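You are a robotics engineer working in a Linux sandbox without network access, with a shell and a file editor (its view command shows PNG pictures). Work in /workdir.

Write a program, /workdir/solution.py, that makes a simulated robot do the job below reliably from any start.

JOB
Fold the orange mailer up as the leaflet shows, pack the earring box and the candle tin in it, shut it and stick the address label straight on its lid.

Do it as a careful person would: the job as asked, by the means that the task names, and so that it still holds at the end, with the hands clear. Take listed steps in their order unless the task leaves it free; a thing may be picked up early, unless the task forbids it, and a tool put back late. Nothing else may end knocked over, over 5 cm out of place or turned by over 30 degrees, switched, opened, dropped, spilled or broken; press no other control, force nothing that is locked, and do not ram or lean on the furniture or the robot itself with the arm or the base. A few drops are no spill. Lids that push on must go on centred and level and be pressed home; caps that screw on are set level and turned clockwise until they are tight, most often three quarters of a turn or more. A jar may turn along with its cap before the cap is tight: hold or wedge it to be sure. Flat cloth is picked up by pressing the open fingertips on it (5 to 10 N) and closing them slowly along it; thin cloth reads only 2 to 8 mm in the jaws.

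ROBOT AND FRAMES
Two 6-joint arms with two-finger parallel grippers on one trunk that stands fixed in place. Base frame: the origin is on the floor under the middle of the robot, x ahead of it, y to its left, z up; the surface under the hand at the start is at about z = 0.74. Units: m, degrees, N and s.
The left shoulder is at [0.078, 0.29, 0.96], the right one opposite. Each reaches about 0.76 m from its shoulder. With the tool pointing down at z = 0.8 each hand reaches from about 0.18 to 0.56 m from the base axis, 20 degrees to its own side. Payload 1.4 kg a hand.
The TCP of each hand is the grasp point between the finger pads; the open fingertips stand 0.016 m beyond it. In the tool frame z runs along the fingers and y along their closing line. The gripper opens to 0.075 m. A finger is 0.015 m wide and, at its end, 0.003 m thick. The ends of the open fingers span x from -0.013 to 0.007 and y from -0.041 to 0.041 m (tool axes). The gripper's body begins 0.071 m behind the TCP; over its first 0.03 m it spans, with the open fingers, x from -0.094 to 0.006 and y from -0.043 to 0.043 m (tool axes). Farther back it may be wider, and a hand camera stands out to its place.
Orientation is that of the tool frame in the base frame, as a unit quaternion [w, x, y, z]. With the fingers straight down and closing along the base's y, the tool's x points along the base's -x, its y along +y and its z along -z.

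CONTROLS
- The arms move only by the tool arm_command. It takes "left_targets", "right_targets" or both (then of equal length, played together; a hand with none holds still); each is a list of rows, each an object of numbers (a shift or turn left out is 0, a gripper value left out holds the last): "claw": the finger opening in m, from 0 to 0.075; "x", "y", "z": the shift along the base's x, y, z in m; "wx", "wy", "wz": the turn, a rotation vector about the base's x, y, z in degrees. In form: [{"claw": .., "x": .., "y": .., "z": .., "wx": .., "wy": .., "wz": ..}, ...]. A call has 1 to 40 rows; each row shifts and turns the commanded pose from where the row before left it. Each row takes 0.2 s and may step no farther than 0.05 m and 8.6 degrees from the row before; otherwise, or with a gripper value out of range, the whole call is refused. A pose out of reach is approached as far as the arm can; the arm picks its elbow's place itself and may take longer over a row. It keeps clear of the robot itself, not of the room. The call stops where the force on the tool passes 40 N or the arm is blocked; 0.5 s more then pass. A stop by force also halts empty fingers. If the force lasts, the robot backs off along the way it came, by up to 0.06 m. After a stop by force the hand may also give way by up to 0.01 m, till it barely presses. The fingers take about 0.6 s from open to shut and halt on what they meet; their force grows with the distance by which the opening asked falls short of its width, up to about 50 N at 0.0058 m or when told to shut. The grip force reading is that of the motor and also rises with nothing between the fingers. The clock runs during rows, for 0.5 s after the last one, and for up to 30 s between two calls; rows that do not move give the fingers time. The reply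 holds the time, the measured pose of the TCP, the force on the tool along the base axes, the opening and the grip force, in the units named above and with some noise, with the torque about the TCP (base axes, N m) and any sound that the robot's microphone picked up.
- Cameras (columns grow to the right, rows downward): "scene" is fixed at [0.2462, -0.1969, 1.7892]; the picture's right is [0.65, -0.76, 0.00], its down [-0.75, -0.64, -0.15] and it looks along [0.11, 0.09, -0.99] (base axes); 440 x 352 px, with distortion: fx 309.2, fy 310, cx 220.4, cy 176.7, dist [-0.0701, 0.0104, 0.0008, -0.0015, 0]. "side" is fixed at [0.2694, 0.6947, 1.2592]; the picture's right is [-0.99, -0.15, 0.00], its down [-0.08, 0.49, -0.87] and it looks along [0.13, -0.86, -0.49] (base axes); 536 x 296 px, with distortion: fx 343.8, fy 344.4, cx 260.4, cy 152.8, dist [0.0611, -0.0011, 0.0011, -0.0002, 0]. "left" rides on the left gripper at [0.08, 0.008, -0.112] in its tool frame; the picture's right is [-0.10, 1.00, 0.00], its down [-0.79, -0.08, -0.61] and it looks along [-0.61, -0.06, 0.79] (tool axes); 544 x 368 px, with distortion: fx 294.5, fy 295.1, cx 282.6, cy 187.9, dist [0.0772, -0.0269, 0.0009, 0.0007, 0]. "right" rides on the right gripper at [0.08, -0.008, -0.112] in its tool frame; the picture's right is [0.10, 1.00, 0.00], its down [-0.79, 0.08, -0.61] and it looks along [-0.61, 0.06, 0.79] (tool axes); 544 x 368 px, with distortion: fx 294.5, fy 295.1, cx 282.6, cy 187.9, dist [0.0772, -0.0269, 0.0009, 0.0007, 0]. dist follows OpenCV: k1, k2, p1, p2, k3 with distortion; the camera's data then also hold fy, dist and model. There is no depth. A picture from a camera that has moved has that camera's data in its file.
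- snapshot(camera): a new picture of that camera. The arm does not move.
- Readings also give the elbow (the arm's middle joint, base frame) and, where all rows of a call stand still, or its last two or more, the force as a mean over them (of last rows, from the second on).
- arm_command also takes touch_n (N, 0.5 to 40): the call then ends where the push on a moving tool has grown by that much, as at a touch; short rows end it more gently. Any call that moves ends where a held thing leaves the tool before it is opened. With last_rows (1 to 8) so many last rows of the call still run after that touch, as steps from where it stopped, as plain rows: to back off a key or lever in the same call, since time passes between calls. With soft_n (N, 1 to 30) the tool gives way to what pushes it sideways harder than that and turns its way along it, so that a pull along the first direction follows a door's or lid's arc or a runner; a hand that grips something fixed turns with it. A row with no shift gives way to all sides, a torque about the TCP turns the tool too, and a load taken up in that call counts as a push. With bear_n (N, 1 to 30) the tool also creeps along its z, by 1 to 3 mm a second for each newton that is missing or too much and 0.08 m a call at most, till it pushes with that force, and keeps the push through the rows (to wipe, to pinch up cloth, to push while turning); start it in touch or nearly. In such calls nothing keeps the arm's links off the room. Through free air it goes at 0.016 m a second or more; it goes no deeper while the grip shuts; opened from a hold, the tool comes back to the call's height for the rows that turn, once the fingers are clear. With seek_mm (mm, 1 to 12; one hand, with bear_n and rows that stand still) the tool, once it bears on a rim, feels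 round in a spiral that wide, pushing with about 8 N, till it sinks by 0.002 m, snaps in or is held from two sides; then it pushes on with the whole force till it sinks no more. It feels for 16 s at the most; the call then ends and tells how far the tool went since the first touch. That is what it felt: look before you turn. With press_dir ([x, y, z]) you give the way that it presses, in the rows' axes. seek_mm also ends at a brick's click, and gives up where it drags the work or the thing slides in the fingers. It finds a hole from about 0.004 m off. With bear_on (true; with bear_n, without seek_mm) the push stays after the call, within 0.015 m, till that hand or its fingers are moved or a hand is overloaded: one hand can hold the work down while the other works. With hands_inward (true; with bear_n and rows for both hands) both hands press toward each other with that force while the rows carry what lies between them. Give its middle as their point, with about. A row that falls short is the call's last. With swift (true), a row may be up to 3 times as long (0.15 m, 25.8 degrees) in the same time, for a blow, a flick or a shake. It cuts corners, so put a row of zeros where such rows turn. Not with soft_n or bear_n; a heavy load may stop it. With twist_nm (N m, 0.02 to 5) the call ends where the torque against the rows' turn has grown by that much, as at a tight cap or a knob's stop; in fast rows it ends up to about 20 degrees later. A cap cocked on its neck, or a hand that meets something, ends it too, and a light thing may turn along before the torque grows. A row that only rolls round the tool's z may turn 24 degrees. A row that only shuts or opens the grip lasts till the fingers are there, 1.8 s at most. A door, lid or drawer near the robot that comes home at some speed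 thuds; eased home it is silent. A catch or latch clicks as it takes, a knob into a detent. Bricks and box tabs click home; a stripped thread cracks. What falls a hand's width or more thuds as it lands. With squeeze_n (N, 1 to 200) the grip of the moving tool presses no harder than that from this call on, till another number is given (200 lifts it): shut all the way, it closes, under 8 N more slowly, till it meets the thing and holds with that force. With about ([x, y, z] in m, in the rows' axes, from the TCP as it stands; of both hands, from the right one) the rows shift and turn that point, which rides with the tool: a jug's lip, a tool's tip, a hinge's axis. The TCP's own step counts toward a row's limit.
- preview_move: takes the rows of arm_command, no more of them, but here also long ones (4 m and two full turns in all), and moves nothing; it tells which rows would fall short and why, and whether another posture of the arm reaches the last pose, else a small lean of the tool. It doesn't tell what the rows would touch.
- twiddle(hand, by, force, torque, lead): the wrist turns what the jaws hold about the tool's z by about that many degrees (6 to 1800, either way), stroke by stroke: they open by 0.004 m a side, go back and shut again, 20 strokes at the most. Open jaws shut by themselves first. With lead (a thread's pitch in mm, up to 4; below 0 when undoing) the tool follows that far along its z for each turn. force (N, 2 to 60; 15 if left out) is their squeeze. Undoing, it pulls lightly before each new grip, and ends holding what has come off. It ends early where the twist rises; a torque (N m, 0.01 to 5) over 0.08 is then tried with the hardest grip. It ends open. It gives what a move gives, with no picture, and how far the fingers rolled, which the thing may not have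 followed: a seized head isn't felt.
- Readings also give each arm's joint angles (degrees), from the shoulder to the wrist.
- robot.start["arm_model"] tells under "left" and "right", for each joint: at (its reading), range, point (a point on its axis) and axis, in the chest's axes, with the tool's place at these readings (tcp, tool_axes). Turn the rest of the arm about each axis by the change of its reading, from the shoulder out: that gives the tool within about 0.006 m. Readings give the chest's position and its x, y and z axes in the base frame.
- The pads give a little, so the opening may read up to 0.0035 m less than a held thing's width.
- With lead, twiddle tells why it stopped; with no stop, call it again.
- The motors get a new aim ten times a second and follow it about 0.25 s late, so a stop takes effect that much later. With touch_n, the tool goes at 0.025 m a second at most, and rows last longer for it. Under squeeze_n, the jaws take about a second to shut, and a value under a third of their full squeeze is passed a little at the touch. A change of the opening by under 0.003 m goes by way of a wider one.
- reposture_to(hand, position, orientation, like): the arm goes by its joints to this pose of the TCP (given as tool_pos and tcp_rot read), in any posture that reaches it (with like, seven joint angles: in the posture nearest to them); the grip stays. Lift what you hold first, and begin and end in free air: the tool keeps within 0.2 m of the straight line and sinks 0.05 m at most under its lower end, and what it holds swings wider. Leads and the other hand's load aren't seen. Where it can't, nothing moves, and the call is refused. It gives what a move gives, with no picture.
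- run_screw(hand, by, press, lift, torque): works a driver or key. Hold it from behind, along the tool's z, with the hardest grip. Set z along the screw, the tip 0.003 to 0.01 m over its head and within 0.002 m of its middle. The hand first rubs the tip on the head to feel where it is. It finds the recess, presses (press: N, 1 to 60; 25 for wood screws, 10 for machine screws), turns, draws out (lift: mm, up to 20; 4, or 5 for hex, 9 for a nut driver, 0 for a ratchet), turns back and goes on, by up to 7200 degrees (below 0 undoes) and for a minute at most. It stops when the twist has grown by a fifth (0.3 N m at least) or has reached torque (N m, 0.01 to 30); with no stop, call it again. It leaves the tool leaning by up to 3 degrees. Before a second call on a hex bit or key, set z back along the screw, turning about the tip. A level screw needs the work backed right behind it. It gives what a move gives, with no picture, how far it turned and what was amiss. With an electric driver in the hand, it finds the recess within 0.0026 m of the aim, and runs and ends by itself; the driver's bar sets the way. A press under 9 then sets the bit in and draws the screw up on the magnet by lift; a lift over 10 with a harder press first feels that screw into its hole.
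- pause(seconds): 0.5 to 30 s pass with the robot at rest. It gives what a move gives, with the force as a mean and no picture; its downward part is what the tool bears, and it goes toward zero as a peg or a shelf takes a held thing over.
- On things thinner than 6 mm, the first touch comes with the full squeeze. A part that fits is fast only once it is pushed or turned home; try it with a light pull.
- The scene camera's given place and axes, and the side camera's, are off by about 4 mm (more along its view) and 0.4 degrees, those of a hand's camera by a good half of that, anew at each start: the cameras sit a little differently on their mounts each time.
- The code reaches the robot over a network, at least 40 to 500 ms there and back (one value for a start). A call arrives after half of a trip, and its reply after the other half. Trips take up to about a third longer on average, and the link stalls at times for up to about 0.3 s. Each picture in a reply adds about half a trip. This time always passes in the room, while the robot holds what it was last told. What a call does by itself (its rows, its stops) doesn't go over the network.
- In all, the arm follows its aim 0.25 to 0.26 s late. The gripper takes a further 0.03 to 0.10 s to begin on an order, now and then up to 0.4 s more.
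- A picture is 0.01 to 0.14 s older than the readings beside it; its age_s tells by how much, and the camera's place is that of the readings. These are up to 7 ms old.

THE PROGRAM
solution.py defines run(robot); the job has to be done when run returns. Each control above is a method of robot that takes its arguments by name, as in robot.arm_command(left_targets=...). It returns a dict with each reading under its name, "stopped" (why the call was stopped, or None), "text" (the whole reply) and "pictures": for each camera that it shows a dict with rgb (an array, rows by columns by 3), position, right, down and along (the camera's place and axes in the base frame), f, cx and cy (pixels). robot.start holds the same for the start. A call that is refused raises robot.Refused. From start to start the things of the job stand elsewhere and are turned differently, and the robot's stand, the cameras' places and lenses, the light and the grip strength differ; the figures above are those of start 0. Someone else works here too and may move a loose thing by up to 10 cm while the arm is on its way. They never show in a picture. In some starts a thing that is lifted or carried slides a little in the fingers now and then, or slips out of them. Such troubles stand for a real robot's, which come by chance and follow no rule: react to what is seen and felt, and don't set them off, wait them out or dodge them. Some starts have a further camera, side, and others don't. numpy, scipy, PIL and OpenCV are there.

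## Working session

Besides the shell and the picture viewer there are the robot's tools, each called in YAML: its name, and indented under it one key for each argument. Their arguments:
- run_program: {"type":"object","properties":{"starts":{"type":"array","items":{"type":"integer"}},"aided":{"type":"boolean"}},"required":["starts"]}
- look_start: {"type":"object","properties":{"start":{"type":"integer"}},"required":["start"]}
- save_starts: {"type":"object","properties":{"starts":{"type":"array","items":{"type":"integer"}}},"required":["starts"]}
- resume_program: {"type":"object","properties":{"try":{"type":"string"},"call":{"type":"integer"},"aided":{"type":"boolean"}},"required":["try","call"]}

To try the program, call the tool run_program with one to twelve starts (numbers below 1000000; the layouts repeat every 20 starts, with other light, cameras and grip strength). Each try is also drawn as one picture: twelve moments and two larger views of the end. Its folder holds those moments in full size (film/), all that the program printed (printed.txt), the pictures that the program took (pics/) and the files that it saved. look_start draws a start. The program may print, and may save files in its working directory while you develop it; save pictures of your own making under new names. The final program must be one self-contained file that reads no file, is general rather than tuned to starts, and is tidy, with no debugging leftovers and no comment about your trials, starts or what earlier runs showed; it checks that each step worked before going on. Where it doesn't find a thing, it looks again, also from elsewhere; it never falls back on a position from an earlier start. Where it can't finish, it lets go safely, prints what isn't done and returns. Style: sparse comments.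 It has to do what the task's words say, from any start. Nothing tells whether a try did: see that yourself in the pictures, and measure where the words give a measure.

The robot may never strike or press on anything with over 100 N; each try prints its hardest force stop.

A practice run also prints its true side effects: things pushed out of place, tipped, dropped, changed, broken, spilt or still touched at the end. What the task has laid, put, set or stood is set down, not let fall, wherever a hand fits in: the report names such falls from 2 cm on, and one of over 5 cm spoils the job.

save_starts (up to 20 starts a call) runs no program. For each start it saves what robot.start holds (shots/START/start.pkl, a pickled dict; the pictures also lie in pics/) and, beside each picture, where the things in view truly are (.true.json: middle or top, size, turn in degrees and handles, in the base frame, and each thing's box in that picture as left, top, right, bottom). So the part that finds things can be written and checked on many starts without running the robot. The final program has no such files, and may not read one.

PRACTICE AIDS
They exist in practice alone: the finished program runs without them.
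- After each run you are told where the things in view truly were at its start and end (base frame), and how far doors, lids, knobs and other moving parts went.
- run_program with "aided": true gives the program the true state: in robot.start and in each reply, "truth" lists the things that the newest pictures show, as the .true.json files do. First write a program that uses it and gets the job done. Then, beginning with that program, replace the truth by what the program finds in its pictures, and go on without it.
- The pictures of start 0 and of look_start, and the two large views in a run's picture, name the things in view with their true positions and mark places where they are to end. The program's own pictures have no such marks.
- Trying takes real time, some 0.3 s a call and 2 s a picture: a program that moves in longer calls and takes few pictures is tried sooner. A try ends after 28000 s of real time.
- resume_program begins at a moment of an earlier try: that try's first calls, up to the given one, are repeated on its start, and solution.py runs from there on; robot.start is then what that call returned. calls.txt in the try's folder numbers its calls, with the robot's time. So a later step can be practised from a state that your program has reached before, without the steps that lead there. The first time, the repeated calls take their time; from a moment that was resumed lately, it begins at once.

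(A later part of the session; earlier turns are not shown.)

run_program:
  starts: [0,1,2,4,5,6,7,8]
  aided: true

```text
start 0: the program ran to its end; ended at 747 s after 344 calls; force stops 1, the hardest at 40 N; side effects: none; picture: runs/064_start0/film.png
truly, at the start (base frame, m): orange mailer middle [0.478, -0.007, 0.741], turned -167.0 degrees; earring box middle [0.396, 0.225, 0.748], turned 75.0 degrees; orange mailer inside top [0.479, -0.011, 0.743], turned -167.0 degrees; candle tin middle [0.5, 0.194, 0.748], turned -84.0 degrees; address label middle [0.456, -0.447, 0.815], turned -67.0 degrees; orange mailer right lid wing middle [0.425, -0.184, 0.741], turned to 0.0 degrees (shut 90.0, open 0.0); orange mailer right back ear middle [0.397, -0.108, 0.741], turned to 0.0 degrees (shut 90.0, open 0.0); orange mailer right wall top middle [0.337, -0.041, 0.742], turned to 0.0 degrees (shut 90.0, open 0.0); orange mailer right inner wall middle [0.307, -0.048, 0.742], turned to 0.0 degrees (shut 90.0, open 0.0); orange mailer right outer wall middle [0.369, -0.033, 0.742], turned to 0.0 degrees (shut 90.0, open 0.0); orange mailer lid middle [0.516, -0.162, 0.741], turned to -0.0 degrees (shut 90.0, open 0.0); orange mailer right front ear middle [0.36, 0.046, 0.741], turned to -0.0 degrees (shut 90.0, open 0.0); orange mailer back wall middle [0.497, -0.086, 0.741], turned to -0.0 degrees (shut 90.0, open 0.0); orange mailer tuck flap middle [0.533, -0.235, 0.741], turned to 0.0 degrees (shut 90.0, open 0.0); orange mailer front wall middle [0.46, 0.071, 0.741], turned to 0.0 degrees (shut 90.0, open 0.0); orange mailer left lid wing middle [0.606, -0.141, 0.741], turned to 0.0 degrees (shut 90.0, open 0.0)
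truly, at the end (base frame, m): orange mailer middle [0.433, 0.01, 0.741], turned -100.0 degrees; earring box middle [0.317, 0.293, 0.748], turned 133.0 degrees; orange mailer inside top [0.437, 0.009, 0.743], turned -100.0 degrees; candle tin middle [0.529, 0.309, 0.748], turned -67.0 degrees; address label middle [0.456, -0.447, 0.815], turned -67.0 degrees; orange mailer right lid wing middle [0.475, -0.092, 0.849], turned to 1.3 degrees (shut 90.0, open 0.0); orange mailer left wall top middle [0.446, 0.089, 0.799], turned to 93.9 degrees (shut 90.0, open 0.0); orange mailer right wall top middle [0.419, -0.069, 0.8], turned to 81.3 degrees (shut 90.0, open 0.0); orange mailer left front ear middle [0.417, 0.094, 0.769], turned to 89.4 degrees (shut 90.0, open 0.0); orange mailer left lid wing middle [0.507, 0.092, 0.849], turned to -1.4 degrees (shut 90.0, open 0.0); orange mailer left outer wall middle [0.447, 0.092, 0.771], turned to 89.5 degrees (shut 90.0, open 0.0); orange mailer left inner wall middle [0.445, 0.085, 0.771], turned to 85.4 degrees (shut 90.0, open 0.0); orange mailer right front ear middle [0.39, -0.064, 0.769], turned to 89.4 degrees (shut 90.0, open 0.0); orange mailer tuck flap middle [0.495, -0.001, 0.924], turned to -0.1 degrees (shut 90.0, open 0.0); orange mailer right outer wall middle [0.419, -0.072, 0.771], turned to 89.5 degrees (shut 90.0, open 0.0); orange mailer right inner wall middle [0.42, -0.065, 0.772], turned to 97.9 degrees (shut 90.0, open 0.0)
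truly, parts that move: orange mailer right lid wing turns from 90 (shut) to 0 (open) degrees: 0 at the start, 0 to 3.7 on the way, 1.3 at the end; orange mailer right back ear turns from 90 (shut) to 0 (open) degrees: 0 at the start, -0.8 to 155.1 on the way, 89.4 at the end; orange mailer right wall top turns from 90 (shut) to 0 (open) degrees: 0 at the start, 0 to 81.5 on the way, 81.3 at the end; orange mailer right inner wall turns from 90 (shut) to 0 (open) degrees: 0 at the start, 0 to 110.4 on the way, 97.9 at the end; orange mailer right outer wall turns from 90 (shut) to 0 (open) degrees: 0 at the start, -0.3 to 90.4 on the way, 89.5 at the end; orange mailer lid turns from 90 (shut) to 0 (open) degrees: -0 at the start, -2 to 16.9 on the way, 2.5 at the end; orange mailer right front ear turns from 90 (shut) to 0 (open) degrees: -0 at the start, -0 to 162 on the way, 89.4 at the end; orange mailer back wall turns from 90 (shut) to 0 (open) degrees: -0 at the start, -0 to 138.2 on the way, 84.7 at the end
a move was stopped: stopped in row 1 (left hand): the force on the tool passed its limit at 40 N (the readings are from after the stop); the commanded pose is now the measured one
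the mailer has not taken the fold
gave up at locking the left side wall

start 1: the program ran to its end; ended at 480 s after 253 calls; force stops 1, the hardest at 40 N; side effects: none; picture: runs/064_start1/film.png
truly, at the start (base frame, m): orange mailer middle [0.514, 0.015, 0.741], turned 38.0 degrees; earring box middle [0.492, 0.439, 0.748], turned -172.0 degrees; orange mailer inside top [0.512, 0.019, 0.743], turned 38.0 degrees; candle tin middle [0.51, 0.315, 0.748], turned 132.0 degrees; address label middle [0.574, -0.257, 0.815], turned -78.0 degrees; orange mailer left inner wall middle [0.375, -0.092, 0.741], turned to -0.0 degrees (shut 90.0, open 0.0); orange mailer tuck flap middle [0.371, 0.201, 0.741], turned to -0.0 degrees (shut 90.0, open 0.0); orange mailer left wall top middle [0.4, -0.073, 0.741], turned to -0.0 degrees (shut 90.0, open 0.0); orange mailer left outer wall middle [0.425, -0.053, 0.741], turned to -0.0 degrees (shut 90.0, open 0.0); orange mailer left back ear middle [0.385, 0.016, 0.741], turned to 0.0 degrees (shut 90.0, open 0.0); orange mailer right lid wing middle [0.491, 0.199, 0.741], turned to 0.0 degrees (shut 90.0, open 0.0); orange mailer lid middle [0.417, 0.142, 0.741], turned to -0.0 degrees (shut 90.0, open 0.0); orange mailer left front ear middle [0.482, -0.11, 0.741], turned to -0.0 degrees (shut 90.0, open 0.0); orange mailer left lid wing middle [0.343, 0.085, 0.741], turned to 0.0 degrees (shut 90.0, open 0.0); orange mailer back wall middle [0.465, 0.079, 0.741], turned to -0.0 degrees (shut 90.0, open 0.0); orange mailer right back ear middle [0.547, 0.14, 0.741], turned to 0.0 degrees (shut 90.0, open 0.0)
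truly, at the end (base frame, m): orange mailer middle [0.34, 0.071, 0.741], turned -89.0 degrees; earring box middle [0.492, 0.439, 0.748], turned -172.0 degrees; orange mailer inside top [0.344, 0.071, 0.743], turned -89.0 degrees; candle tin middle [0.51, 0.315, 0.748], turned 132.0 degrees; address label middle [0.574, -0.257, 0.815], turned -78.0 degrees; orange mailer left lid wing middle [0.406, 0.166, 0.848], turned to -1.1 degrees (shut 90.0, open 0.0); orange mailer right lid wing middle [0.409, -0.021, 0.848], turned to 1.2 degrees (shut 90.0, open 0.0); orange mailer right inner wall middle [0.341, -0.02, 0.803], turned to 66.6 degrees (shut 90.0, open 0.0); orange mailer tuck flap middle [0.417, 0.073, 0.923], turned to -0.6 degrees (shut 90.0, open 0.0); orange mailer right wall top middle [0.342, -0.047, 0.791], turned to 43.0 degrees (shut 90.0, open 0.0); orange mailer lid middle [0.408, 0.073, 0.848], turned to 3.8 degrees (shut 90.0, open 0.0); orange mailer right back ear middle [0.376, -0.008, 0.773], turned to 89.2 degrees (shut 90.0, open 0.0); orange mailer left back ear middle [0.373, 0.153, 0.773], turned to 88.1 degrees (shut 90.0, open 0.0); orange mailer right front ear middle [0.296, -0.011, 0.777], turned to 86.7 degrees (shut 90.0, open 0.0); orange mailer right outer wall middle [0.342, -0.03, 0.765], turned to 52.0 degrees (shut 90.0, open 0.0); orange mailer left front ear middle [0.292, 0.154, 0.776], turned to 80.4 degrees (shut 90.0, open 0.0)
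truly, parts that move: orange mailer left inner wall turns from 90 (shut) to 0 (open) degrees: -0 at the start, -0 to -0 on the way, -0 at the end; orange mailer tuck flap turns from 90 (shut) to 0 (open) degrees: -0 at the start, -0.6 to 0.3 on the way, -0.6 at the end; orange mailer left wall top turns from 90 (shut) to 0 (open) degrees: -0 at the start, -0 to -0 on the way, -0 at the end; orange mailer left outer wall turns from 90 (shut) to 0 (open) degrees: -0 at the start, -0.3 to 1.1 on the way, 1.1 at the end; orange mailer left back ear turns from 90 (shut) to 0 (open) degrees: 0 at the start, -0.8 to 154.6 on the way, 88.1 at the end; orange mailer right lid wing turns from 90 (shut) to 0 (open) degrees: 0 at the start, 0 to 7.5 on the way, 1.2 at the end; orange mailer lid turns from 90 (shut) to 0 (open) degrees: -0 at the start, -0 to 16.8 on the way, 3.8 at the end; orange mailer left front ear turns from 90 (shut) to 0 (open) degrees: -0 at the start, -0 to 161.7 on the way, 80.4 at the end
a move was stopped: stopped in row 1 (right hand): the force on the tool passed its limit at 40 N (the readings are from after the stop); the commanded pose is now the measured one
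the mailer does not look as it should
gave up at the right side wall

start 2: the program ran to its end; ended at 506 s after 311 calls; force stops 1, the hardest at 40 N; side effects: none; picture: runs/064_start2/film.png
truly, at the start (base frame, m): orange mailer middle [0.384, 0.085, 0.741], turned -102.0 degrees; earring box middle [0.327, 0.313, 0.748], turned -176.0 degrees; orange mailer inside top [0.388, 0.084, 0.743], turned -102.0 degrees; candle tin middle [0.391, 0.391, 0.748], turned 168.0 degrees; address label middle [0.556, -0.298, 0.815], turned -92.0 degrees; orange mailer right front ear middle [0.285, 0.001, 0.741], turned to -0.0 degrees (shut 90.0, open 0.0); orange mailer left inner wall middle [0.422, 0.257, 0.741], turned to -0.0 degrees (shut 90.0, open 0.0); orange mailer left wall top middle [0.415, 0.226, 0.741], turned to -0.0 degrees (shut 90.0, open 0.0); orange mailer right outer wall middle [0.36, -0.025, 0.741], turned to -0.0 degrees (shut 90.0, open 0.0); orange mailer right wall top middle [0.353, -0.057, 0.741], turned to -0.0 degrees (shut 90.0, open 0.0); orange mailer left front ear middle [0.329, 0.201, 0.741], turned to -0.0 degrees (shut 90.0, open 0.0); orange mailer left outer wall middle [0.408, 0.195, 0.741], turned to -0.0 degrees (shut 90.0, open 0.0); orange mailer right inner wall middle [0.347, -0.088, 0.741], turned to -0.0 degrees (shut 90.0, open 0.0); orange mailer front wall middle [0.306, 0.102, 0.741], turned to 0.0 degrees (shut 90.0, open 0.0); orange mailer left back ear middle [0.483, 0.168, 0.741], turned to 0.0 degrees (shut 90.0, open 0.0); orange mailer right back ear middle [0.44, -0.032, 0.741], turned to 0.0 degrees (shut 90.0, open 0.0)
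truly, at the end (base frame, m): orange mailer middle [0.412, 0.025, 0.741], turned -86.0 degrees; earring box middle [0.521, 0.407, 0.748], turned -168.0 degrees; orange mailer inside top [0.416, 0.025, 0.743], turned -86.0 degrees; candle tin middle [0.391, 0.391, 0.748], turned 168.0 degrees; address label middle [0.556, -0.298, 0.815], turned -92.0 degrees; orange mailer left lid wing middle [0.47, 0.123, 0.849], turned to 0.2 degrees (shut 90.0, open 0.0); orange mailer left front ear middle [0.373, 0.105, 0.772], turned to 83.9 degrees (shut 90.0, open 0.0); orange mailer right wall top middle [0.418, -0.055, 0.8], turned to 81.1 degrees (shut 90.0, open 0.0); orange mailer right lid wing middle [0.484, -0.063, 0.849], turned to -1.5 degrees (shut 90.0, open 0.0); orange mailer tuck flap middle [0.485, 0.03, 0.923], turned to -0.1 degrees (shut 90.0, open 0.0); orange mailer left back ear middle [0.439, 0.108, 0.772], turned to 88.2 degrees (shut 90.0, open 0.0); orange mailer lid middle [0.477, 0.03, 0.849], turned to 1.6 degrees (shut 90.0, open 0.0); orange mailer right front ear middle [0.385, -0.057, 0.772], turned to 89.8 degrees (shut 90.0, open 0.0); orange mailer front wall middle [0.357, 0.021, 0.77], turned to 82.3 degrees (shut 90.0, open 0.0); orange mailer left outer wall middle [0.404, 0.137, 0.742], turned to 0.3 degrees (shut 90.0, open 0.0); orange mailer left wall top middle [0.402, 0.169, 0.742], turned to -0.0 degrees (shut 90.0, open 0.0)
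truly, parts that move: orange mailer right front ear turns from 90 (shut) to 0 (open) degrees: -0 at the start, -0 to 161.5 on the way, 89.8 at the end; orange mailer left inner wall turns from 90 (shut) to 0 (open) degrees: -0 at the start, -0 to -0 on the way, -0 at the end; orange mailer left wall top turns from 90 (shut) to 0 (open) degrees: -0 at the start, -0 to -0 on the way, -0 at the end; orange mailer right outer wall turns from 90 (shut) to 0 (open) degrees: -0 at the start, -0.3 to 90.4 on the way, 89.6 at the end; orange mailer right wall top turns from 90 (shut) to 0 (open) degrees: -0 at the start, -0.1 to 81.7 on the way, 81.1 at the end; orange mailer left front ear turns from 90 (shut) to 0 (open) degrees: -0 at the start, -0 to 160.4 on the way, 83.9 at the end; orange mailer left outer wall turns from 90 (shut) to 0 (open) degrees: -0 at the start, -0.2 to 0.9 on the way, 0.3 at the end; orange mailer right inner wall turns from 90 (shut) to 0 (open) degrees: -0 at the start, -0 to 109.9 on the way, 98.1 at the end
a move was stopped: stopped in row 1 (right hand): the force on the tool passed its limit at 40 N (the readings are from after the stop); the commanded pose is now the measured one
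the mailer has not taken the fold
gave up at locking the right side wall

start 4: the program ran to its end; ended at 598 s after 342 calls; force stops 1, the hardest at 40 N; side effects: none; picture: runs/064_start4/film.png
truly, at the start (base frame, m): orange mailer middle [0.487, -0.067, 0.741], turned -65.0 degrees; earring box middle [0.509, 0.159, 0.748], turned -143.0 degrees; orange mailer inside top [0.491, -0.065, 0.743], turned -65.0 degrees; candle tin middle [0.5, 0.27, 0.748], turned -48.0 degrees; address label middle [0.563, -0.369, 0.815], turned -68.0 degrees; orange mailer front wall middle [0.415, -0.101, 0.741], turned to 0.0 degrees (shut 90.0, open 0.0); orange mailer left front ear middle [0.372, -0.008, 0.741], turned to -0.0 degrees (shut 90.0, open 0.0); orange mailer right front ear middle [0.46, -0.193, 0.741], turned to -0.0 degrees (shut 90.0, open 0.0); orange mailer left inner wall middle [0.412, 0.093, 0.741], turned to -0.0 degrees (shut 90.0, open 0.0); orange mailer left outer wall middle [0.439, 0.035, 0.741], turned to -0.0 degrees (shut 90.0, open 0.0); orange mailer left wall top middle [0.425, 0.064, 0.741], turned to -0.0 degrees (shut 90.0, open 0.0); orange mailer right outer wall middle [0.535, -0.168, 0.741], turned to -0.0 degrees (shut 90.0, open 0.0); orange mailer right wall top middle [0.549, -0.198, 0.741], turned to -0.0 degrees (shut 90.0, open 0.0); orange mailer back wall middle [0.56, -0.032, 0.741], turned to -0.0 degrees (shut 90.0, open 0.0); orange mailer left back ear middle [0.515, 0.06, 0.741], turned to 0.0 degrees (shut 90.0, open 0.0); orange mailer right inner wall middle [0.563, -0.226, 0.741], turned to -0.0 degrees (shut 90.0, open 0.0)
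truly, at the end (base frame, m): orange mailer middle [0.418, -0.04, 0.741], turned -102.0 degrees; earring box middle [0.387, 0.403, 0.748], turned -163.0 degrees; orange mailer inside top [0.422, -0.041, 0.743], turned -102.0 degrees; candle tin middle [0.515, 0.348, 0.748], turned -42.0 degrees; address label middle [0.563, -0.369, 0.815], turned -68.0 degrees; orange mailer right lid wing middle [0.457, -0.143, 0.849], turned to 1.3 degrees (shut 90.0, open 0.0); orange mailer left wall top middle [0.434, 0.038, 0.799], turned to 91.9 degrees (shut 90.0, open 0.0); orange mailer right wall top middle [0.402, -0.119, 0.8], turned to 82.7 degrees (shut 90.0, open 0.0); orange mailer left front ear middle [0.406, 0.044, 0.769], turned to 89.4 degrees (shut 90.0, open 0.0); orange mailer left lid wing middle [0.495, 0.039, 0.849], turned to -1.4 degrees (shut 90.0, open 0.0); orange mailer left outer wall middle [0.435, 0.041, 0.771], turned to 89.5 degrees (shut 90.0, open 0.0); orange mailer left inner wall middle [0.433, 0.034, 0.771], turned to 87.4 degrees (shut 90.0, open 0.0); orange mailer right outer wall middle [0.401, -0.122, 0.771], turned to 89.5 degrees (shut 90.0, open 0.0); orange mailer right front ear middle [0.373, -0.113, 0.769], turned to 89.4 degrees (shut 90.0, open 0.0); orange mailer tuck flap middle [0.478, -0.053, 0.924], turned to -0.1 degrees (shut 90.0, open 0.0); orange mailer right inner wall middle [0.403, -0.115, 0.772], turned to 96.5 degrees (shut 90.0, open 0.0)
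truly, parts that move: orange mailer front wall turns from 90 (shut) to 0 (open) degrees: 0 at the start, 0 to 106.4 on the way, 90 at the end; orange mailer left front ear turns from 90 (shut) to 0 (open) degrees: -0 at the start, -0 to 163.2 on the way, 89.4 at the end; orange mailer right front ear turns from 90 (shut) to 0 (open) degrees: -0 at the start, -0 to 162.2 on the way, 89.4 at the end; orange mailer left inner wall turns from 90 (shut) to 0 (open) degrees: -0 at the start, -0 to 100.3 on the way, 87.4 at the end; orange mailer left outer wall turns from 90 (shut) to 0 (open) degrees: -0 at the start, -0.3 to 90.4 on the way, 89.5 at the end; orange mailer left wall top turns from 90 (shut) to 0 (open) degrees: -0 at the start, -0 to 98 on the way, 91.9 at the end; orange mailer right outer wall turns from 90 (shut) to 0 (open) degrees: -0 at the start, -0.2 to 90.4 on the way, 89.5 at the end; orange mailer right wall top turns from 90 (shut) to 0 (open) degrees: -0 at the start, -0 to 82.7 on the way, 82.7 at the end
a move was stopped: stopped in row 2 (left hand): the force on the tool passed its limit at 40 N (the readings are from after the stop); the commanded pose is now the measured one
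the mailer has not taken the fold
gave up at locking the left side wall

start 5: the program ran to its end; ended at 696 s after 399 calls; force stops 1, the hardest at 42 N; side effects: none; picture: runs/064_start5/film.png
truly, at the start (base frame, m): orange mailer middle [0.326, -0.079, 0.741], turned -56.0 degrees; earring box middle [0.432, 0.186, 0.748], turned 62.0 degrees; orange mailer inside top [0.329, -0.076, 0.743], turned -56.0 degrees; candle tin middle [0.411, 0.35, 0.748], turned 77.0 degrees; address label middle [0.332, -0.368, 0.815], turned -114.0 degrees; orange mailer left back ear middle [0.334, 0.051, 0.741], turned to 0.0 degrees (shut 90.0, open 0.0); orange mailer left inner wall middle [0.227, 0.067, 0.741], turned to -0.0 degrees (shut 90.0, open 0.0); orange mailer left wall top middle [0.244, 0.041, 0.741], turned to -0.0 degrees (shut 90.0, open 0.0); orange mailer left lid wing middle [0.406, 0.088, 0.741], turned to 0.0 degrees (shut 90.0, open 0.0); orange mailer left outer wall middle [0.263, 0.014, 0.741], turned to -0.0 degrees (shut 90.0, open 0.0); orange mailer front wall middle [0.26, -0.124, 0.741], turned to 0.0 degrees (shut 90.0, open 0.0); orange mailer right front ear middle [0.318, -0.208, 0.741], turned to -0.0 degrees (shut 90.0, open 0.0); orange mailer right outer wall middle [0.389, -0.172, 0.741], turned to -0.0 degrees (shut 90.0, open 0.0); orange mailer back wall middle [0.393, -0.033, 0.741], turned to -0.0 degrees (shut 90.0, open 0.0); orange mailer right wall top middle [0.407, -0.198, 0.741], turned to -0.0 degrees (shut 90.0, open 0.0); orange mailer lid middle [0.458, 0.011, 0.741], turned to -0.0 degrees (shut 90.0, open 0.0)
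truly, at the end (base frame, m): orange mailer middle [0.376, 0.014, 0.741], turned -88.0 degrees; earring box middle [0.539, 0.365, 0.748], turned 7.0 degrees; orange mailer inside top [0.38, 0.014, 0.743], turned -88.0 degrees; candle tin middle [0.595, 0.24, 0.748], turned 25.0 degrees; address label middle [0.332, -0.368, 0.815], turned -114.0 degrees; orange mailer left lid wing middle [0.423, 0.108, 0.85], turned to -0.7 degrees (shut 90.0, open 0.0); orange mailer right lid wing middle [0.428, -0.078, 0.85], turned to 1.2 degrees (shut 90.0, open 0.0); orange mailer tuck flap middle [0.423, 0.015, 0.924], turned to -0.1 degrees (shut 90.0, open 0.0); orange mailer left front ear middle [0.341, 0.094, 0.772], turned to 86.8 degrees (shut 90.0, open 0.0); orange mailer left inner wall middle [0.372, 0.138, 0.782], turned to 64.6 degrees (shut 90.0, open 0.0); orange mailer lid middle [0.426, 0.015, 0.849], turned to 3.1 degrees (shut 90.0, open 0.0); orange mailer right wall top middle [0.378, -0.066, 0.8], turned to 86.9 degrees (shut 90.0, open 0.0); orange mailer left back ear middle [0.402, 0.094, 0.769], turned to 90.9 degrees (shut 90.0, open 0.0); orange mailer front wall middle [0.321, 0.012, 0.77], turned to 83.1 degrees (shut 90.0, open 0.0); orange mailer left wall top middle [0.371, 0.155, 0.757], turned to 53.4 degrees (shut 90.0, open 0.0); orange mailer right front ear middle [0.346, -0.067, 0.772], turned to 89.4 degrees (shut 90.0, open 0.0)
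truly, parts that move: orange mailer left back ear turns from 90 (shut) to 0 (open) degrees: 0 at the start, -0.6 to 159 on the way, 90.9 at the end; orange mailer left inner wall turns from 90 (shut) to 0 (open) degrees: -0 at the start, -0 to 111.4 on the way, 64.6 at the end; orange mailer left wall top turns from 90 (shut) to 0 (open) degrees: -0 at the start, -0 to 99.3 on the way, 53.4 at the end; orange mailer left lid wing turns from 90 (shut) to 0 (open) degrees: 0 at the start, -0.7 to 4.5 on the way, -0.7 at the end; orange mailer left outer wall turns from 90 (shut) to 0 (open) degrees: -0 at the start, -0.2 to 90.4 on the way, 12.4 at the end; orange mailer front wall turns from 90 (shut) to 0 (open) degrees: 0 at the start, 0 to 105 on the way, 83.1 at the end; orange mailer right front ear turns from 90 (shut) to 0 (open) degrees: -0 at the start, -0 to 162.9 on the way, 89.4 at the end; orange mailer right outer wall turns from 90 (shut) to 0 (open) degrees: -0 at the start, -0.2 to 90.4 on the way, 89.5 at the end
a move was stopped: stopped in row 7 (left hand): the force on the tool passed its limit at 42 N (the readings are from after the stop); the commanded pose is now the measured one
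the mailer has not taken the fold
gave up at the left side wall

start 6: the program ran to its end; ended at 444 s after 269 calls; force stops 1, the hardest at 40 N; side effects: order box left dust is still touched; order box left side is still touched; picture: runs/064_start6/film.png
truly, at the start (base frame, m): orange mailer middle [0.348, 0.02, 0.741], turned -101.0 degrees; earring box middle [0.346, 0.303, 0.748], turned 72.0 degrees; orange mailer inside top [0.351, 0.019, 0.743], turned -101.0 degrees; candle tin middle [0.461, 0.278, 0.748], turned 61.0 degrees; address label middle [0.534, -0.235, 0.815], turned -52.0 degrees; chimney middle [0.359, 0.555, 0.76], turned -90.0 degrees; orange mailer right front ear middle [0.251, -0.066, 0.741], turned to -0.0 degrees (shut 90.0, open 0.0); chimney middle [0.359, 0.605, 0.76], turned -90.0 degrees; roof bat middle [0.417, 0.575, 0.775], turned -90.0 degrees; orange mailer right outer wall middle [0.327, -0.09, 0.741], turned to -0.0 degrees (shut 90.0, open 0.0); orange mailer right wall top middle [0.321, -0.122, 0.741], turned to -0.0 degrees (shut 90.0, open 0.0); orange mailer right inner wall middle [0.315, -0.153, 0.741], turned to -0.0 degrees (shut 90.0, open 0.0); orange mailer front wall middle [0.269, 0.035, 0.741], turned to 0.0 degrees (shut 90.0, open 0.0); gravestone middle [0.359, 0.67, 0.766], turned -90.0 degrees; orange mailer right back ear middle [0.406, -0.095, 0.741], turned to 0.0 degrees (shut 90.0, open 0.0); grooved corner post middle [0.475, 0.549, 0.782], turned -90.0 degrees
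truly, at the end (base frame, m): orange mailer middle [0.218, -0.082, 0.839], turned -56.0 degrees; earring box middle [0.44, 0.416, 0.748], turned 17.0 degrees; orange mailer inside top [0.22, -0.079, 0.836], turned -56.0 degrees; candle tin middle [0.565, 0.381, 0.748], turned 70.0 degrees; address label middle [0.534, -0.235, 0.815], turned -52.0 degrees; orange mailer left lid wing middle [0.263, 0.07, 0.852], turned to 0.6 degrees (shut 90.0, open 0.0); orange mailer front wall middle [0.243, -0.109, 0.898], turned to 60.8 degrees (shut 90.0, open 0.0); orange mailer tuck flap middle [0.372, 0.042, 0.81], turned to 0.0 degrees (shut 90.0, open 0.0); orange mailer right front ear middle [0.29, -0.151, 0.841], turned to 85.2 degrees (shut 90.0, open 0.0); orange mailer lid middle [0.307, 0.004, 0.803], turned to 4.6 degrees (shut 90.0, open 0.0); orange mailer right inner wall middle [0.318, -0.122, 0.805], turned to 65.0 degrees (shut 90.0, open 0.0); orange mailer left back ear middle [0.207, 0.008, 0.858], turned to 91.6 degrees (shut 90.0, open 0.0); orange mailer left front ear middle [0.21, -0.034, 0.929], turned to 75.2 degrees (shut 90.0, open 0.0); orange mailer right outer wall middle [0.287, -0.145, 0.791], turned to 50.9 degrees (shut 90.0, open 0.0); orange mailer right wall top middle [0.318, -0.147, 0.788], turned to 42.0 degrees (shut 90.0, open 0.0); orange mailer back wall middle [0.24, -0.037, 0.797], turned to 75.6 degrees (shut 90.0, open 0.0)
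truly, parts that move: orange mailer right front ear turns from 90 (shut) to 0 (open) degrees: -0 at the start, -0 to 161.4 on the way, 85.2 at the end; orange mailer right outer wall turns from 90 (shut) to 0 (open) degrees: -0 at the start, -0.2 to 90.4 on the way, 50.9 at the end; orange mailer right wall top turns from 90 (shut) to 0 (open) degrees: -0 at the start, -0 to 81.4 on the way, 42 at the end; orange mailer right inner wall turns from 90 (shut) to 0 (open) degrees: -0 at the start, -0 to 110.9 on the way, 65 at the end; orange mailer front wall turns from 90 (shut) to 0 (open) degrees: 0 at the start, 0 to 105.6 on the way, 60.8 at the end; orange mailer right back ear turns from 90 (shut) to 0 (open) degrees: 0 at the start, -4.5 to 147.9 on the way, 89.4 at the end; orange mailer left front ear turns from 90 (shut) to 0 (open) degrees: -0 at the start, -0 to 161.8 on the way, 75.2 at the end; orange mailer left inner wall turns from 90 (shut) to 0 (open) degrees: -0 at the start, -0.1 to -0 on the way, -0.1 at the end
a move was stopped: stopped in row 1 (right hand): the force on the tool passed its limit at 40 N (the readings are from after the stop); the commanded pose is now the measured one
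the mailer does not look as it should
gave up at the right side wall

start 7: the program ran to its end; ended at 464 s after 258 calls; force stops 1, the hardest at 40 N; side effects: none; picture: runs/064_start7/film.png
truly, at the start (base frame, m): orange mailer middle [0.339, -0.036, 0.741], turned -99.0 degrees; earring box middle [0.455, 0.224, 0.748], turned 114.0 degrees; orange mailer inside top [0.343, -0.036, 0.743], turned -99.0 degrees; candle tin middle [0.361, 0.219, 0.748], turned 85.0 degrees; address label middle [0.435, -0.358, 0.815], turned -76.0 degrees; gravestone middle [0.359, 0.52, 0.766], turned -90.0 degrees; dead tree middle [0.417, 0.51, 0.778], turned -90.0 degrees; chimney middle [0.359, 0.455, 0.76], turned -90.0 degrees; roof bat middle [0.417, 0.425, 0.775], turned -90.0 degrees; chimney middle [0.359, 0.405, 0.76], turned -90.0 degrees; grooved corner post middle [0.475, 0.531, 0.782], turned -90.0 degrees; grooved corner post middle [0.475, 0.487, 0.782], turned -90.0 degrees; post holder middle [0.417, 0.465, 0.747], turned -90.0 degrees; grooved corner post middle [0.475, 0.443, 0.782], turned -90.0 degrees; grooved corner post middle [0.475, 0.399, 0.782], turned -90.0 degrees; orange mailer right front ear middle [0.245, -0.124, 0.741], turned to -0.0 degrees (shut 90.0, open 0.0)
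truly, at the end (base frame, m): orange mailer middle [0.189, -0.151, 0.792], turned -87.0 degrees; earring box middle [0.54, 0.324, 0.748], turned -176.0 degrees; candle tin middle [0.61, 0.235, 0.748], turned 19.0 degrees; address label middle [0.435, -0.358, 0.815], turned -76.0 degrees; orange mailer left front ear middle [0.209, -0.071, 0.844], turned to 92.8 degrees (shut 90.0, open 0.0); orange mailer front wall middle [0.198, -0.151, 0.861], turned to 60.6 degrees (shut 90.0, open 0.0); orange mailer left lid wing middle [0.304, -0.052, 0.744], turned to -0.2 degrees (shut 90.0, open 0.0); orange mailer left back ear middle [0.224, -0.068, 0.764], turned to 85.3 degrees (shut 90.0, open 0.0); orange mailer lid middle [0.308, -0.145, 0.744], turned to 2.8 degrees (shut 90.0, open 0.0); orange mailer left outer wall middle [0.183, -0.039, 0.792], turned to 0.3 degrees (shut 90.0, open 0.0); orange mailer right front ear middle [0.217, -0.231, 0.844], turned to 86.5 degrees (shut 90.0, open 0.0); orange mailer tuck flap middle [0.383, -0.142, 0.748], turned to 0.0 degrees (shut 90.0, open 0.0); orange mailer left wall top middle [0.182, -0.006, 0.792], turned to 1.1 degrees (shut 90.0, open 0.0); orange mailer right inner wall middle [0.255, -0.242, 0.806], turned to 63.8 degrees (shut 90.0, open 0.0); orange mailer back wall middle [0.23, -0.149, 0.741], turned to 76.9 degrees (shut 90.0, open 0.0); orange mailer left inner wall middle [0.182, 0.025, 0.792], turned to 1.1 degrees (shut 90.0, open 0.0)
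truly, parts that move: orange mailer right front ear turns from 90 (shut) to 0 (open) degrees: -0 at the start, -0 to 160.4 on the way, 86.5 at the end; orange mailer front wall turns from 90 (shut) to 0 (open) degrees: 0 at the start, 0 to 105.2 on the way, 60.6 at the end; orange mailer right outer wall turns from 90 (shut) to 0 (open) degrees: -0 at the start, -0.2 to 90.4 on the way, 89.5 at the end; orange mailer right wall top turns from 90 (shut) to 0 (open) degrees: -0 at the start, -0 to 80.9 on the way, 68.3 at the end; orange mailer right inner wall turns from 90 (shut) to 0 (open) degrees: -0 at the start, -0 to 110.2 on the way, 63.8 at the end; orange mailer right back ear turns from 90 (shut) to 0 (open) degrees: 0 at the start, -4.4 to 155.5 on the way, 89.4 at the end; orange mailer left front ear turns from 90 (shut) to 0 (open) degrees: -0 at the start, -0 to 162.5 on the way, 92.8 at the end; orange mailer back wall turns from 90 (shut) to 0 (open) degrees: -0 at the start, -0 to 138.2 on the way, 76.9 at the end
a move was stopped: stopped in row 2 (right hand): the force on the tool passed its limit at 40 N (the readings are from after the stop); the commanded pose is now the measured one
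the mailer does not look as it should
gave up at the right side wall

start 8: the program ran to its end; ended at 608 s after 349 calls; force stops 1, the hardest at 40 N; side effects: none; picture: runs/064_start8/film.png
truly, at the start (base frame, m): orange mailer middle [0.375, -0.06, 0.741], turned -86.0 degrees; earring box middle [0.475, 0.165, 0.748], turned 147.0 degrees; orange mailer inside top [0.379, -0.06, 0.743], turned -86.0 degrees; candle tin middle [0.529, 0.257, 0.748], turned 33.0 degrees; address label middle [0.5, -0.362, 0.815], turned -108.0 degrees; orange mailer right front ear middle [0.303, -0.168, 0.741], turned to -0.0 degrees (shut 90.0, open 0.0); orange mailer front wall middle [0.295, -0.066, 0.741], turned to 0.0 degrees (shut 90.0, open 0.0); orange mailer right outer wall middle [0.383, -0.172, 0.741], turned to -0.0 degrees (shut 90.0, open 0.0); chimney middle [0.409, 0.455, 0.76], turned -90.0 degrees; orange mailer right wall top middle [0.385, -0.204, 0.741], turned to -0.0 degrees (shut 90.0, open 0.0); chimney middle [0.409, 0.505, 0.76], turned -90.0 degrees; orange mailer right inner wall middle [0.388, -0.236, 0.741], turned to -0.0 degrees (shut 90.0, open 0.0); roof bat middle [0.467, 0.475, 0.775], turned -90.0 degrees; gravestone middle [0.409, 0.57, 0.766], turned -90.0 degrees; orange mailer right back ear middle [0.461, -0.156, 0.741], turned to 0.0 degrees (shut 90.0, open 0.0); orange mailer left front ear middle [0.289, 0.037, 0.741], turned to -0.0 degrees (shut 90.0, open 0.0)
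truly, at the end (base frame, m): orange mailer middle [0.395, -0.02, 0.741], turned -86.0 degrees; earring box middle [0.342, 0.396, 0.748], turned -161.0 degrees; orange mailer inside top [0.399, -0.02, 0.743], turned -86.0 degrees; candle tin middle [0.49, 0.348, 0.748], turned 39.0 degrees; address label middle [0.5, -0.362, 0.815], turned -108.0 degrees; orange mailer left lid wing middle [0.45, 0.078, 0.849], turned to 0.4 degrees (shut 90.0, open 0.0); orange mailer left front ear middle [0.356, 0.06, 0.772], turned to 82.4 degrees (shut 90.0, open 0.0); orange mailer right wall top middle [0.401, -0.1, 0.8], turned to 80.4 degrees (shut 90.0, open 0.0); orange mailer right lid wing middle [0.465, -0.108, 0.849], turned to -1.4 degrees (shut 90.0, open 0.0); orange mailer right front ear middle [0.368, -0.102, 0.772], turned to 89.8 degrees (shut 90.0, open 0.0); orange mailer tuck flap middle [0.461, -0.015, 0.924], turned to -0.1 degrees (shut 90.0, open 0.0); orange mailer left back ear middle [0.422, 0.064, 0.772], turned to 84.9 degrees (shut 90.0, open 0.0); orange mailer right outer wall middle [0.401, -0.103, 0.771], turned to 89.6 degrees (shut 90.0, open 0.0); orange mailer right inner wall middle [0.401, -0.096, 0.772], turned to 98.8 degrees (shut 90.0, open 0.0); orange mailer lid middle [0.457, -0.015, 0.849], turned to 4.9 degrees (shut 90.0, open 0.0); orange mailer left outer wall middle [0.387, 0.092, 0.742], turned to 0.1 degrees (shut 90.0, open 0.0)
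truly, parts that move: orange mailer right front ear turns from 90 (shut) to 0 (open) degrees: -0 at the start, -0 to 162.1 on the way, 89.8 at the end; orange mailer front wall turns from 90 (shut) to 0 (open) degrees: 0 at the start, 0 to 106.2 on the way, 82.1 at the end; orange mailer right outer wall turns from 90 (shut) to 0 (open) degrees: -0 at the start, -0.2 to 90.4 on the way, 89.6 at the end; orange mailer right wall top turns from 90 (shut) to 0 (open) degrees: -0 at the start, -0 to 83.1 on the way, 80.4 at the end; orange mailer right inner wall turns from 90 (shut) to 0 (open) degrees: -0 at the start, -0 to 110 on the way, 98.8 at the end; orange mailer right back ear turns from 90 (shut) to 0 (open) degrees: 0 at the start, -4.4 to 160.1 on the way, 89.8 at the end; orange mailer left front ear turns from 90 (shut) to 0 (open) degrees: -0 at the start, -0 to 162.2 on the way, 82.4 at the end; orange mailer left inner wall turns from 90 (shut) to 0 (open) degrees: -0 at the start, -0 to -0 on the way, -0 at the end
a move was stopped: stopped in row 1 (right hand): the force on the tool passed its limit at 40 N (the readings are from after the stop); the commanded pose is now the measured one
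the mailer has not taken the fold
gave up at locking the right side wall
```

```bash
cd /workdir; for s in 0 1 2 4 5 6 7 8; do echo "#### $s"; grep -E "TROUBLE|JUMP|  ! |GAVE|== [6-9]" runs/064_start$s/log.txt | grep -v "left the tool" | cut -c1-130; done
```

```text
#### 0
== 6 the right side wall call 211 t 458 cpu 19
  ! 241 None heard: click
== 7 locking the right side wall call 251 t 546 cpu 21
== 8 the left side wall call 251 t 546 cpu 21
  ! 287 stopped in row 1 (left hand): the force on the tool passed its limit at 40 N (the readings are from after the stop); the c
  TROUBLE 287 a move was stopped: stopped in row 1 (left hand): the force on the tool passed its limit at 40 N (the readings are f
== 9 locking the left side wall call 299 t 655 cpu 24
  TROUBLE 344 the mailer has not taken the fold
GAVE UP locking the left side wall
#### 1
== 6 the right side wall call 201 t 373 cpu 20
  ! 242 stopped in row 1 (right hand): the force on the tool passed its limit at 40 N (the readings are from after the stop); the 
  TROUBLE 242 a move was stopped: stopped in row 1 (right hand): the force on the tool passed its limit at 40 N (the readings are 
  JUMP 246 orange mailer (-52 -8)
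  JUMP 247 orange mailer (-39 -5)
  TROUBLE 253 the mailer does not look as it should
GAVE UP the right side wall
#### 2
== 6 the right side wall call 216 t 363 cpu 22
  ! 259 stopped in row 1 (right hand): the force on the tool passed its limit at 40 N (the readings are from after the stop); the 
  TROUBLE 259 a move was stopped: stopped in row 1 (right hand): the force on the tool passed its limit at 40 N (the readings are 
== 7 locking the right side wall call 270 t 444 cpu 26
  ! 291 None heard: click
  TROUBLE 311 the mailer has not taken the fold
GAVE UP locking the right side wall
#### 4
== 6 the right side wall call 205 t 367 cpu 19
  ! 246 None heard: click
== 7 locking the right side wall call 256 t 452 cpu 22
== 8 the left side wall call 256 t 452 cpu 22
  ! 282 None heard: click
  ! 286 stopped in row 2 (left hand): the force on the tool passed its limit at 40 N (the readings are from after the stop); the c
  TROUBLE 286 a move was stopped: stopped in row 2 (left hand): the force on the tool passed its limit at 40 N (the readings are f
== 9 locking the left side wall call 298 t 528 cpu 25
  TROUBLE 342 the mailer has not taken the fold
GAVE UP locking the left side wall
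#### 5
== 6 the right side wall call 209 t 362 cpu 19
  ! 244 None heard: click
== 7 locking the right side wall call 253 t 443 cpu 21
== 8 the left side wall call 253 t 443 cpu 21
  ! 295 stopped in row 7 (left hand): the force on the tool passed its limit at 42 N (the readings are from after the stop); the c
  TROUBLE 295 a move was stopped: stopped in row 7 (left hand): the force on the tool passed its limit at 42 N (the readings are f
  TROUBLE 399 the mailer has not taken the fold
GAVE UP the left side wall
#### 6
== 6 the right side wall call 218 t 364 cpu 22
  ! 259 stopped in row 1 (right hand): the force on the tool passed its limit at 40 N (the readings are from after the stop); the 
  TROUBLE 259 a move was stopped: stopped in row 1 (right hand): the force on the tool passed its limit at 40 N (the readings are 
  JUMP 263 orange mailer (-55 -7)
  JUMP 264 orange mailer (-199 -156)
  JUMP 265 orange mailer (93 80)
  TROUBLE 269 the mailer does not look as it should
GAVE UP the right side wall
#### 7
== 6 the right side wall call 206 t 379 cpu 20
  ! 248 stopped in row 2 (right hand): the force on the tool passed its limit at 40 N (the readings are from after the stop); the 
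  TROUBLE 248 a move was stopped: stopped in row 2 (right hand): the force on the tool passed its limit at 40 N (the readings are 
  JUMP 252 orange mailer (-54 -3)
  JUMP 253 orange mailer (-216 -190)
  JUMP 254 orange mailer (62 -3)
  TROUBLE 258 the mailer does not look as it should
GAVE UP the right side wall
#### 8
== 6 the right side wall call 251 t 449 cpu 21
  ! 295 stopped in row 1 (right hand): the force on the tool passed its limit at 40 N (the readings are from after the stop); the 
  TROUBLE 295 a move was stopped: stopped in row 1 (right hand): the force on the tool passed its limit at 40 N (the readings are 
== 7 locking the right side wall call 305 t 539 cpu 26
  ! 342 None heard: click
  TROUBLE 349 the mailer has not taken the fold
GAVE UP locking the right side wall
```

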